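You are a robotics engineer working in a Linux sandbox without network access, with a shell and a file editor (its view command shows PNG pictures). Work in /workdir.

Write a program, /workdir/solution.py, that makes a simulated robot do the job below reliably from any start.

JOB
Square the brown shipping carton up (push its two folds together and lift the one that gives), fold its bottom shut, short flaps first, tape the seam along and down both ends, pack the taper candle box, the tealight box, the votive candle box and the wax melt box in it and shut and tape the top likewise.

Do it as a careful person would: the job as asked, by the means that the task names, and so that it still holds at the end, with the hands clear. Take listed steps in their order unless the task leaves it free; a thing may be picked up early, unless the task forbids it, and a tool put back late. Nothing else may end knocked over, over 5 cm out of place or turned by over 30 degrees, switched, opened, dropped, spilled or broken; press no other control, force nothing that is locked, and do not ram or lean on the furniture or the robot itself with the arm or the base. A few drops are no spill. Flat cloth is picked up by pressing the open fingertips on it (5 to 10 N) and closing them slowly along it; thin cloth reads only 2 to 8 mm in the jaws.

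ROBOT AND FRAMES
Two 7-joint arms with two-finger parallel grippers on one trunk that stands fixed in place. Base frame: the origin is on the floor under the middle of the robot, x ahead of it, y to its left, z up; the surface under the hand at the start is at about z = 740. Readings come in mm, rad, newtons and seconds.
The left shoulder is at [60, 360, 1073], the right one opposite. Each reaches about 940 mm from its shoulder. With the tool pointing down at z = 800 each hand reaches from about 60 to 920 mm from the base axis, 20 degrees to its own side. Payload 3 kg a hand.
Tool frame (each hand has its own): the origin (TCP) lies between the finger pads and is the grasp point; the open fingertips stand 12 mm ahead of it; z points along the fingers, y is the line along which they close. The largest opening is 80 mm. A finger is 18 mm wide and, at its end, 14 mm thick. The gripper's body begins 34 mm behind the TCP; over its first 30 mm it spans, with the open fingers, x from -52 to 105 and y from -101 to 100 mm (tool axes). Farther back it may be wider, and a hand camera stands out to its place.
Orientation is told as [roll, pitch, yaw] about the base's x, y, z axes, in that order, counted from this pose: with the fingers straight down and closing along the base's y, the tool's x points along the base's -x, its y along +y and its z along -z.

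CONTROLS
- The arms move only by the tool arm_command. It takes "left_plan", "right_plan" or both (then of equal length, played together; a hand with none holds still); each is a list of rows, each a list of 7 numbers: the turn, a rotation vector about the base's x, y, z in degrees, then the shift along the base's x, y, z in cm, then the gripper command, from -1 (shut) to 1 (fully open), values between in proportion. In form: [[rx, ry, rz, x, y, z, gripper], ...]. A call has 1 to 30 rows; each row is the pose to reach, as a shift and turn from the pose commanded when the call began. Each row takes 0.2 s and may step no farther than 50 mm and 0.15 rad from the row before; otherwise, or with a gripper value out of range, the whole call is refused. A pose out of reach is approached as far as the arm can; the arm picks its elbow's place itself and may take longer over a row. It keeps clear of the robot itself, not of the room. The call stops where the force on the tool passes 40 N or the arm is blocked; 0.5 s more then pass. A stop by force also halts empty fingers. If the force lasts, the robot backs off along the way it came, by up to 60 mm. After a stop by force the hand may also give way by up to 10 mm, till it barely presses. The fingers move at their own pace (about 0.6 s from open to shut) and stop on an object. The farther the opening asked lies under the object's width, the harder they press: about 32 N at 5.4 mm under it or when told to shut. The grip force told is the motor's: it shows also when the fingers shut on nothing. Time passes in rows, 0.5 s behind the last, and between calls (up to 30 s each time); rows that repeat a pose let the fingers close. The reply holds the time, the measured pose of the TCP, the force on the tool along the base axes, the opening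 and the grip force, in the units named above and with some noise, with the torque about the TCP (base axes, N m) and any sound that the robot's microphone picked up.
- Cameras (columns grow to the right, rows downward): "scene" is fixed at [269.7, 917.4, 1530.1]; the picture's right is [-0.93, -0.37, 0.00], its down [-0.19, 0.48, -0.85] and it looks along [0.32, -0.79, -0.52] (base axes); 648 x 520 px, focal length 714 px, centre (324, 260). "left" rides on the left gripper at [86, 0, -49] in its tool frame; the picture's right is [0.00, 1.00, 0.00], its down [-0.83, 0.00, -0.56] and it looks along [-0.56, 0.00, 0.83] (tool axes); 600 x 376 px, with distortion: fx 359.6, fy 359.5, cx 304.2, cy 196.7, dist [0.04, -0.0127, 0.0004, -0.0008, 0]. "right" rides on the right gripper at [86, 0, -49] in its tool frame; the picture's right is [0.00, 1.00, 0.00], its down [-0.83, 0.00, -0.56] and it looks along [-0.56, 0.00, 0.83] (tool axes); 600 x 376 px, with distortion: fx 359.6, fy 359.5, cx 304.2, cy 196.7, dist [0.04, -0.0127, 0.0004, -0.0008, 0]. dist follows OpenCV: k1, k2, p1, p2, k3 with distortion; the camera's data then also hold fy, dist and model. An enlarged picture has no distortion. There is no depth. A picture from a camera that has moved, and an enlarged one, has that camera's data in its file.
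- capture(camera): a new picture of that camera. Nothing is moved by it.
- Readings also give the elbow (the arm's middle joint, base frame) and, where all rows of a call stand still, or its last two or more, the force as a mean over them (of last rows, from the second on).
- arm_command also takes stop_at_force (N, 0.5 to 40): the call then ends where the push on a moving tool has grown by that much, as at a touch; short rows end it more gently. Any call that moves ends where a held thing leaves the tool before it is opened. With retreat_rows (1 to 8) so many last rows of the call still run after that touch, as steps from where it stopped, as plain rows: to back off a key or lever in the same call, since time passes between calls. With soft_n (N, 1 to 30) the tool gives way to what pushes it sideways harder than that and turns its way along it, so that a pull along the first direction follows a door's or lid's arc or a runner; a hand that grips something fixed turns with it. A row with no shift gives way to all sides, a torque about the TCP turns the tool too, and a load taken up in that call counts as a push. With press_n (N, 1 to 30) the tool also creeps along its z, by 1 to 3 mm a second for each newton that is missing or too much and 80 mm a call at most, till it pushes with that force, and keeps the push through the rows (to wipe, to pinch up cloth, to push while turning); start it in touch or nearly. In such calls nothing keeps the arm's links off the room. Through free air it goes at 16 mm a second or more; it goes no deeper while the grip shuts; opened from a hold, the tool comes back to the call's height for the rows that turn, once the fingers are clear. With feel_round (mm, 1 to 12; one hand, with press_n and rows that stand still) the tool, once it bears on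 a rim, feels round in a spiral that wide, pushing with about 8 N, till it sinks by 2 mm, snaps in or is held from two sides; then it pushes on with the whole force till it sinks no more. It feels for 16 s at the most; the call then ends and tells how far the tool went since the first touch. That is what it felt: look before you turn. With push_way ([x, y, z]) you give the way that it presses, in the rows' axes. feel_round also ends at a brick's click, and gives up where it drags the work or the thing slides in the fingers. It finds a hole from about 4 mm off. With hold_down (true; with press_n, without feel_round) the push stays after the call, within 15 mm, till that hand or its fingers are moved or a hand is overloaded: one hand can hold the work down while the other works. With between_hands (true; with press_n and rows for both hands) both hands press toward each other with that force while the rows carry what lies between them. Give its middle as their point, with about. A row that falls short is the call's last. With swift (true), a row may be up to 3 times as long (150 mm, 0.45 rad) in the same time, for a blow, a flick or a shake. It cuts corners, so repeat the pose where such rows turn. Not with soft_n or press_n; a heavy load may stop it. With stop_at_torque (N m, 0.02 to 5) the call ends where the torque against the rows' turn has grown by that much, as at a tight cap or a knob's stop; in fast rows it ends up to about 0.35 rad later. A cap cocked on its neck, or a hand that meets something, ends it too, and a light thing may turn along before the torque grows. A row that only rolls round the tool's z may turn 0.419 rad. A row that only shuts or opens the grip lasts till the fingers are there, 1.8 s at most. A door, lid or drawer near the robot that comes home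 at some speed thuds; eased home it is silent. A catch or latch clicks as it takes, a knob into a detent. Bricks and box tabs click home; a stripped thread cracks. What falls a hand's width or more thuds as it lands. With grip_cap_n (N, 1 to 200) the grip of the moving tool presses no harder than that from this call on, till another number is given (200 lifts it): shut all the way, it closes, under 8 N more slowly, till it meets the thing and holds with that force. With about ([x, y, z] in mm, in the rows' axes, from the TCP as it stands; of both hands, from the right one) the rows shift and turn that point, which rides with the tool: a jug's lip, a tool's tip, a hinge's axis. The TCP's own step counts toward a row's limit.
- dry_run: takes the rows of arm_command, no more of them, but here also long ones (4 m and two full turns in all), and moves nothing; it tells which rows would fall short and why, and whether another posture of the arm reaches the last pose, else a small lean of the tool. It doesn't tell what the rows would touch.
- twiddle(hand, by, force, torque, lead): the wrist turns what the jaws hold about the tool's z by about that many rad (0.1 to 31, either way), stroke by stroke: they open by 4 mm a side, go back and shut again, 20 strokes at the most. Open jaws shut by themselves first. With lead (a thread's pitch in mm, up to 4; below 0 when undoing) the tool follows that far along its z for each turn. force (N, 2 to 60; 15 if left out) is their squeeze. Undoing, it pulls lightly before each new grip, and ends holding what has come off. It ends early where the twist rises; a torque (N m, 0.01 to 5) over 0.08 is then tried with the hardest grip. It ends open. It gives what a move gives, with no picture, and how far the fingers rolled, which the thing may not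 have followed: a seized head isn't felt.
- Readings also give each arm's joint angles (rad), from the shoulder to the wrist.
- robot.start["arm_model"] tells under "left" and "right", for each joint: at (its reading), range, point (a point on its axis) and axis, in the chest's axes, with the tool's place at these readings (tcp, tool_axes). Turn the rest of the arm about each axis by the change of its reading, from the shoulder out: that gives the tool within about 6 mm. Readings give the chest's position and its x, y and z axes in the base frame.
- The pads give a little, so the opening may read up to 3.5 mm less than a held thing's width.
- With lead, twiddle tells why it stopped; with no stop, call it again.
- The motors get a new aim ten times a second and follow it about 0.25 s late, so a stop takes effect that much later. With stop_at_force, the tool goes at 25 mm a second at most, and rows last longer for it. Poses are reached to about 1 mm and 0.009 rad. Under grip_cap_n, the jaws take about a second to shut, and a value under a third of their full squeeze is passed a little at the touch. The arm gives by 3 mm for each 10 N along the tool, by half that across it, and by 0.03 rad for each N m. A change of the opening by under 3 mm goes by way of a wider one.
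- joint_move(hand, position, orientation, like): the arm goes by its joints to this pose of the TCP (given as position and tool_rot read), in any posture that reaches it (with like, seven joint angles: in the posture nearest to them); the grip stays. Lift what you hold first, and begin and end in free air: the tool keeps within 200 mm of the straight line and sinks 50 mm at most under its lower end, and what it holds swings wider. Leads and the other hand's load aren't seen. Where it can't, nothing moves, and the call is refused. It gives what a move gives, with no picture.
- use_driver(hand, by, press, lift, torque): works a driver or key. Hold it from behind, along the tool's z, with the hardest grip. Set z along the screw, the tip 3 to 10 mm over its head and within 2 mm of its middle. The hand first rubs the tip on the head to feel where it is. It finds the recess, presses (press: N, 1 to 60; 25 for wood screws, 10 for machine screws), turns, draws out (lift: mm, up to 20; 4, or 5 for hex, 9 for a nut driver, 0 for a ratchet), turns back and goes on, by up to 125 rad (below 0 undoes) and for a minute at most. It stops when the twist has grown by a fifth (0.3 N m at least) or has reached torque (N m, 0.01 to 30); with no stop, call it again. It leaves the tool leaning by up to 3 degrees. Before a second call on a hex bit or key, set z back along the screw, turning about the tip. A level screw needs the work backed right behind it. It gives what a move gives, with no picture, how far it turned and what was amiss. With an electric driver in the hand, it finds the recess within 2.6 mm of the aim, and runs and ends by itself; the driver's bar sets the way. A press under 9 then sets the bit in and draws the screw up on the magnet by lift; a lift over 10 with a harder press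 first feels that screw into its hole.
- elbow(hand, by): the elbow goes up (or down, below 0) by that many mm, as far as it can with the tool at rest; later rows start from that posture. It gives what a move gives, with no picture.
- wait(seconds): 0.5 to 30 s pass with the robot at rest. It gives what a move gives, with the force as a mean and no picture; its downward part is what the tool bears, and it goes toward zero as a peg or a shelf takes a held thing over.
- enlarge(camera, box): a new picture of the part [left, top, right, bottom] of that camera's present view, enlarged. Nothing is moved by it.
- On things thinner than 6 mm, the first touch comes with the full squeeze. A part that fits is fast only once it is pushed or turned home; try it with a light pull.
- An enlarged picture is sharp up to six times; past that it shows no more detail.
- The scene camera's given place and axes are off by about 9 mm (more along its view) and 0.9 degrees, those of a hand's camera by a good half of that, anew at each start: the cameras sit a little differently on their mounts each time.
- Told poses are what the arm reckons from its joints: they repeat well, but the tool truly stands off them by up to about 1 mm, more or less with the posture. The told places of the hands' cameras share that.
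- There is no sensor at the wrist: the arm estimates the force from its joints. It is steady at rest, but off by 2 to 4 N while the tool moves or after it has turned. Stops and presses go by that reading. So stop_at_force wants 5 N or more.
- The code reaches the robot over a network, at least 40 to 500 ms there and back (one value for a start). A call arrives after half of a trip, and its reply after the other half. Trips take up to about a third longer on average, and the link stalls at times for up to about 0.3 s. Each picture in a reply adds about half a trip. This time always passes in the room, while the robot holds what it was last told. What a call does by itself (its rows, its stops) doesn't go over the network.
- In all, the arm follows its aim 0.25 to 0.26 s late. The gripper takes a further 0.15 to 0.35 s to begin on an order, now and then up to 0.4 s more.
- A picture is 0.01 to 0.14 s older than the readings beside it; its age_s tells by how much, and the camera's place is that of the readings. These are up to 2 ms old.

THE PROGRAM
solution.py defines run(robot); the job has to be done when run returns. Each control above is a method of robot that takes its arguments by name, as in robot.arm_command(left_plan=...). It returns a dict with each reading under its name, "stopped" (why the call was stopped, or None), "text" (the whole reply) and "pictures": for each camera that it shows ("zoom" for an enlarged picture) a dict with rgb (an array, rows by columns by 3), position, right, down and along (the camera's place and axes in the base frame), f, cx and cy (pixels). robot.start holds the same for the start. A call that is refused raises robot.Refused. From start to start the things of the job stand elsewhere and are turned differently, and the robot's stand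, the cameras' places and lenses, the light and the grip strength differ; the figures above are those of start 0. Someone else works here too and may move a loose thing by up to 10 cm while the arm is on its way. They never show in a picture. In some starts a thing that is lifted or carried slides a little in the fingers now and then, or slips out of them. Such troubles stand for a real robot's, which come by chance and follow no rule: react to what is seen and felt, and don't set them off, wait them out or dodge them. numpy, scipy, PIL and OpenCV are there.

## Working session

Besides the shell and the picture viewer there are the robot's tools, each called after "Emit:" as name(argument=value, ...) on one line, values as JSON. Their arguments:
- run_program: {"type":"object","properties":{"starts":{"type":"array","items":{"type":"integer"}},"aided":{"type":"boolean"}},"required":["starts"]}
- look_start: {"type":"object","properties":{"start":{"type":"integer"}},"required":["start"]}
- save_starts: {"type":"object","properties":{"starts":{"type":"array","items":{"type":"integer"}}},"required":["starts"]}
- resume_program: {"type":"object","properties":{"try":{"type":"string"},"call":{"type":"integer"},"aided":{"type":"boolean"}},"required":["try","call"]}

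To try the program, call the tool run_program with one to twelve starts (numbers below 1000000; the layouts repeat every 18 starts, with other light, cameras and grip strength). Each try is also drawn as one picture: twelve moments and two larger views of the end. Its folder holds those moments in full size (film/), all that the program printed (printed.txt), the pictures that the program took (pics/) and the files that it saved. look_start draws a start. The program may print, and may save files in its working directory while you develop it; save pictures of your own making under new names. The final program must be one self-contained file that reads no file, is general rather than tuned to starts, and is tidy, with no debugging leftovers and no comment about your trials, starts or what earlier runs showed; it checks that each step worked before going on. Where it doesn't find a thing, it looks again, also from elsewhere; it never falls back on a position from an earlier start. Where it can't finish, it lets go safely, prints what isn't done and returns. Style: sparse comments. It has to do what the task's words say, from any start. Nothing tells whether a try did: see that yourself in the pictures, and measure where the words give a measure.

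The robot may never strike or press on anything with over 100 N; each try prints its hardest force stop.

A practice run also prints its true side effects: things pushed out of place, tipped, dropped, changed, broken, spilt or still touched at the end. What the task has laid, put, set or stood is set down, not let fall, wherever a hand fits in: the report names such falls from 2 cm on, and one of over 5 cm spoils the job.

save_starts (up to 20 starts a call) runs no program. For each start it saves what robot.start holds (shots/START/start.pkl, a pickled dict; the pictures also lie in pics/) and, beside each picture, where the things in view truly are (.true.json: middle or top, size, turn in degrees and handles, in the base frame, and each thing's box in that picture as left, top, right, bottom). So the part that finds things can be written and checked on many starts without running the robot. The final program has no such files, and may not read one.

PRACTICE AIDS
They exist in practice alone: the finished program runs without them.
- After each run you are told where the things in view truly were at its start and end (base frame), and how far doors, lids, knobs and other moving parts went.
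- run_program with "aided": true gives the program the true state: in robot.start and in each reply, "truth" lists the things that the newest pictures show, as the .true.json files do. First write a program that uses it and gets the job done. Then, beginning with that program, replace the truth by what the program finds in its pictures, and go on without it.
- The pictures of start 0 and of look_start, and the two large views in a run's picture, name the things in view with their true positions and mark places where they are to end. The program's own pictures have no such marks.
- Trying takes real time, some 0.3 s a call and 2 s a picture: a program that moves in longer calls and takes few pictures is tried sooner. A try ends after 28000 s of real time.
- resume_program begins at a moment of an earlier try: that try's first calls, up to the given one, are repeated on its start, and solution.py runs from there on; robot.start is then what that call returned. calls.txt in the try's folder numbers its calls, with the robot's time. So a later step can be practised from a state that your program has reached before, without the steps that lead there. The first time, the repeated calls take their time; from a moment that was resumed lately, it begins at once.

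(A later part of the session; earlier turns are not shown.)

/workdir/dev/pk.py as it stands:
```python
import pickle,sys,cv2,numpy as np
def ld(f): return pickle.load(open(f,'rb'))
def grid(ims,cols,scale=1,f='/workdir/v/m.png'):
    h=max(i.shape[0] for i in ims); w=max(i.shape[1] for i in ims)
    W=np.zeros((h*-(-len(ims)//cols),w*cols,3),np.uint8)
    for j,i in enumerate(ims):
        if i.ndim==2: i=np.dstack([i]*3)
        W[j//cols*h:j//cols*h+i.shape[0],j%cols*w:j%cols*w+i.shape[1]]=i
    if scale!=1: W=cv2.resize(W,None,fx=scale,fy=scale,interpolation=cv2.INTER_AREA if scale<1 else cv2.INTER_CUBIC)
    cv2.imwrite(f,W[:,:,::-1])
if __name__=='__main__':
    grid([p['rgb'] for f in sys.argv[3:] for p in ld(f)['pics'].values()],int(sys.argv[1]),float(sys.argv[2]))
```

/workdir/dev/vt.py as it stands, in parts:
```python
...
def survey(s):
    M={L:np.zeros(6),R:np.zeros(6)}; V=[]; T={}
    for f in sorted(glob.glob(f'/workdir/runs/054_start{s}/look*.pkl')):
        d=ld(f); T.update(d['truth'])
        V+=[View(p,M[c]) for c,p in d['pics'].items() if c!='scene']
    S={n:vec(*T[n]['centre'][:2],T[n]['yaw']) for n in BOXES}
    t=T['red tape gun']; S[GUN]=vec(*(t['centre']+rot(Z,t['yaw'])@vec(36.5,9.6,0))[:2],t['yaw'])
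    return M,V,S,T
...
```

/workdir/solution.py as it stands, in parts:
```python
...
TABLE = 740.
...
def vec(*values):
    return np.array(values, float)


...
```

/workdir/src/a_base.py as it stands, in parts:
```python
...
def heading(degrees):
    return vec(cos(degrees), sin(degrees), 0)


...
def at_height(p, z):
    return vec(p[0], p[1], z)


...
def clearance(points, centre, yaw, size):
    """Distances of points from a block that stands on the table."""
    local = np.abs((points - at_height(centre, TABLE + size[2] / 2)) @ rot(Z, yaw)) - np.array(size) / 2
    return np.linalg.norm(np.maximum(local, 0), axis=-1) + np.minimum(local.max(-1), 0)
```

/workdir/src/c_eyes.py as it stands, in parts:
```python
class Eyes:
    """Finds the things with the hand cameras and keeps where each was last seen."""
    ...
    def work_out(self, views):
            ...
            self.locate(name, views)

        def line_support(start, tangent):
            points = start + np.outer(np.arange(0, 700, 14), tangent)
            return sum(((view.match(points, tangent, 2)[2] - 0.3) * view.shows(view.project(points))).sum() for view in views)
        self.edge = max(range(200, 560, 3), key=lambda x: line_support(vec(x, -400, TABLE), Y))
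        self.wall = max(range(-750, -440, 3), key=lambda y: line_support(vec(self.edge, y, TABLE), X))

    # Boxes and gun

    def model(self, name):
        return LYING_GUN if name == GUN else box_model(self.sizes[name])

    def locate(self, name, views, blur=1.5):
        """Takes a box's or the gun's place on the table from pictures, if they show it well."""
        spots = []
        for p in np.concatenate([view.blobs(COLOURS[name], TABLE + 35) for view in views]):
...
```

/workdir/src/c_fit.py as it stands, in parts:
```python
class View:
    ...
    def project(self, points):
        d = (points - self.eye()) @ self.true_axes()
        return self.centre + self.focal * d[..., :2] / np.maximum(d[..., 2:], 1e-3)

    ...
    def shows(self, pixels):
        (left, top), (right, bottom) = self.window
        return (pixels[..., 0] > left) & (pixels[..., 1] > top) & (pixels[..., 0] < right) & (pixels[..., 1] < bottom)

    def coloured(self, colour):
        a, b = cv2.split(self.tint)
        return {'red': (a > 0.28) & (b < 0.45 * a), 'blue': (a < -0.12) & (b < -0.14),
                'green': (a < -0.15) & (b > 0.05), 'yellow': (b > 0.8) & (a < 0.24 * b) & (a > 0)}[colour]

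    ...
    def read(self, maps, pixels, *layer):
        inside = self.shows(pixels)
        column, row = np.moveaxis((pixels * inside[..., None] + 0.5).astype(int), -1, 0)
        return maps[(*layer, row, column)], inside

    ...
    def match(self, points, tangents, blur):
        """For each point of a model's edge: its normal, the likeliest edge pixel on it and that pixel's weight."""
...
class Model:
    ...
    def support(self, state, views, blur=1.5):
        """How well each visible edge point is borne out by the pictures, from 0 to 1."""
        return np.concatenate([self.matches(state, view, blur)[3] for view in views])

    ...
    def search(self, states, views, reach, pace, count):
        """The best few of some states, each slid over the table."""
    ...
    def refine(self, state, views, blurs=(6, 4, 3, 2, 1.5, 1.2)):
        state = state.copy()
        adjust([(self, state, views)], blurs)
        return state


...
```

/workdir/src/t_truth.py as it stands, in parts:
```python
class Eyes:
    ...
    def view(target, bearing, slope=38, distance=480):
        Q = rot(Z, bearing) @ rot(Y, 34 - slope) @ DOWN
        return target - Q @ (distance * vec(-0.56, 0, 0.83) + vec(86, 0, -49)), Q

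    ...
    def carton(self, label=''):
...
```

View /workdir/v/m.png

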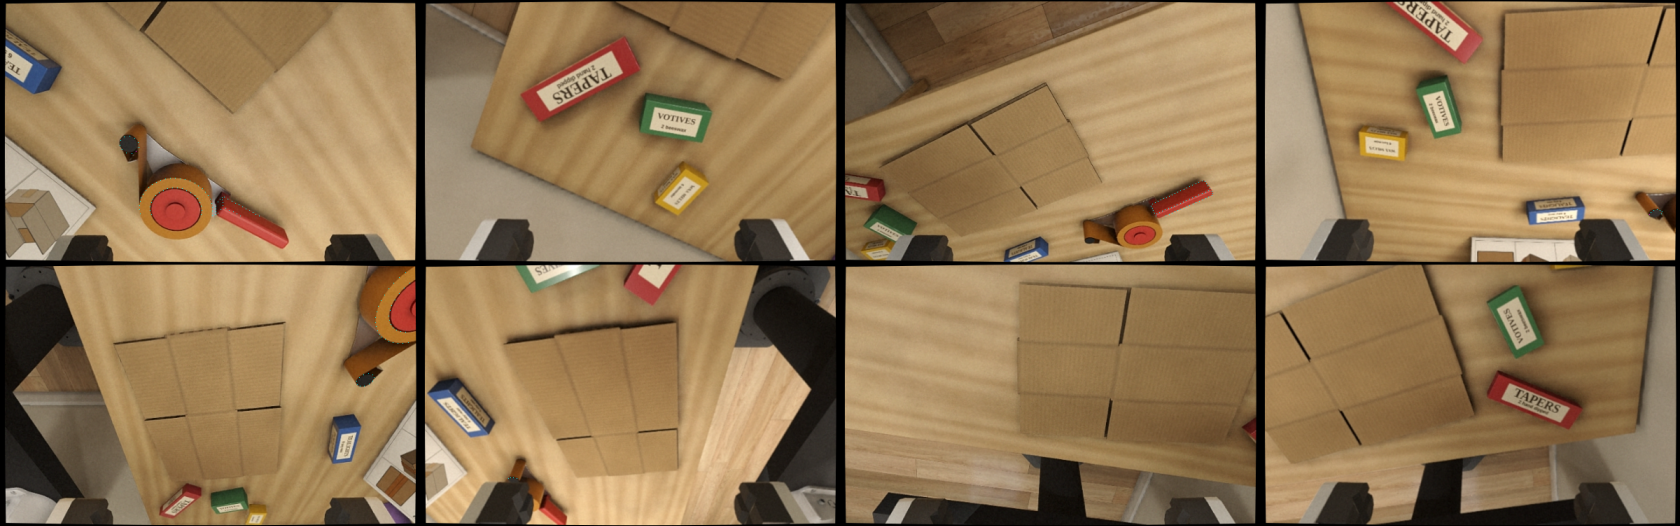

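```bash
cd /workdir && python3 - <<'E'
s=open('src/c_eyes.py').read()
a=s.index("        def line_support"); b=s.index("    # Boxes and gun")
s=s[:a]+'''        def line_support(start, tangent):
            points = start + np.outer(np.arange(0, 1100, 14), tangent)
            middle = at_height(self.carton, TABLE) + heading(self.carton[2]) * 85
            points = points[clearance(points, middle, self.carton[2], (410, 273, 7)) > 5]
            return sum(((view.match(points, tangent, 2)[2] - 0.35) * view.shows(view.project(points))).sum() for view in views)
        self.edge = max(range(240, 560, 2), key=lambda x: line_support(vec(x, -520, TABLE), Y))
        self.wall = max(range(-750, -440, 2), key=lambda y: line_support(vec(self.edge, y, TABLE), X))
        self.ls=line_support

'''+s[b:]
open('src/c_eyes.py','w').write(s)
exec(open('/workdir/dev/vt.py').read())
for s in (0,1,14):
    M,V,S,T=survey(s); e=Eyes(None,None); e.mounts=M; e.work_out(V)
    print(sorted([(round(e.ls(vec(x,-520,TABLE),Y)),x) for x in range(200,560,2)])[::-1][:8],e.wall,list(e.places))
for st in LYING_GUN.search([vec(871,270,y) for y in range(-180,180,9)],V,49,7,4):
    r=LYING_GUN.refine(st,V); print(st,r,LYING_GUN.support(r,V).mean())
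P=at_height(S[GUN],740)+np.array([heading(a) * 25 + Z * 54 for a in range(0, 360, 90)])
print([np.array(v.read(v.coloured('red'),v.project(P)))*1 for v in V[:3]])
E
```

```text
[(52, 440), (40, 438), (34, 442), (25, 220), (25, 218), (24, 444), (23, 226), (21, 224)] -584 ['taper candle box', 'tealight box', 'votive candle box', 'wax melt box', 'tape gun']
[(28, 244), (24, 220), (23, 246), (23, 240), (22, 242), (22, 226), (22, 224), (21, 236)] -582 ['taper candle box', 'tealight box', 'votive candle box', 'wax melt box', 'tape gun']
[(109, 392), (82, 390), (80, 394), (46, 396), (39, 388), (24, 228), (23, 222), (22, 226)] -530 ['taper candle box', 'tealight box', 'votive candle box', 'wax melt box']
[857. 256. -72.] [861.4 263.2 -71.8] 0.8874571533596091
[857. 270.  72.] [861.7 263.3  68.4] 0.4082475813867707
[864. 256.  63.] [861.7 263.3  65.1] 0.4748977523763598
[843. 249. -81.] [845.4 251.3 -80.7] 0.4644687798422351
[array([[0, 0, 1, 1],
       [0, 0, 1, 1]]), array([[0, 0, 0, 0],
       [0, 0, 0, 0]]), array([[0, 0, 0, 0],
       [0, 0, 0, 0]])]
```

```bash
cd /workdir && python3 dev/pk.py 4 .7 runs/054_start1/look*survey.pkl
```

```text
(no output)
```

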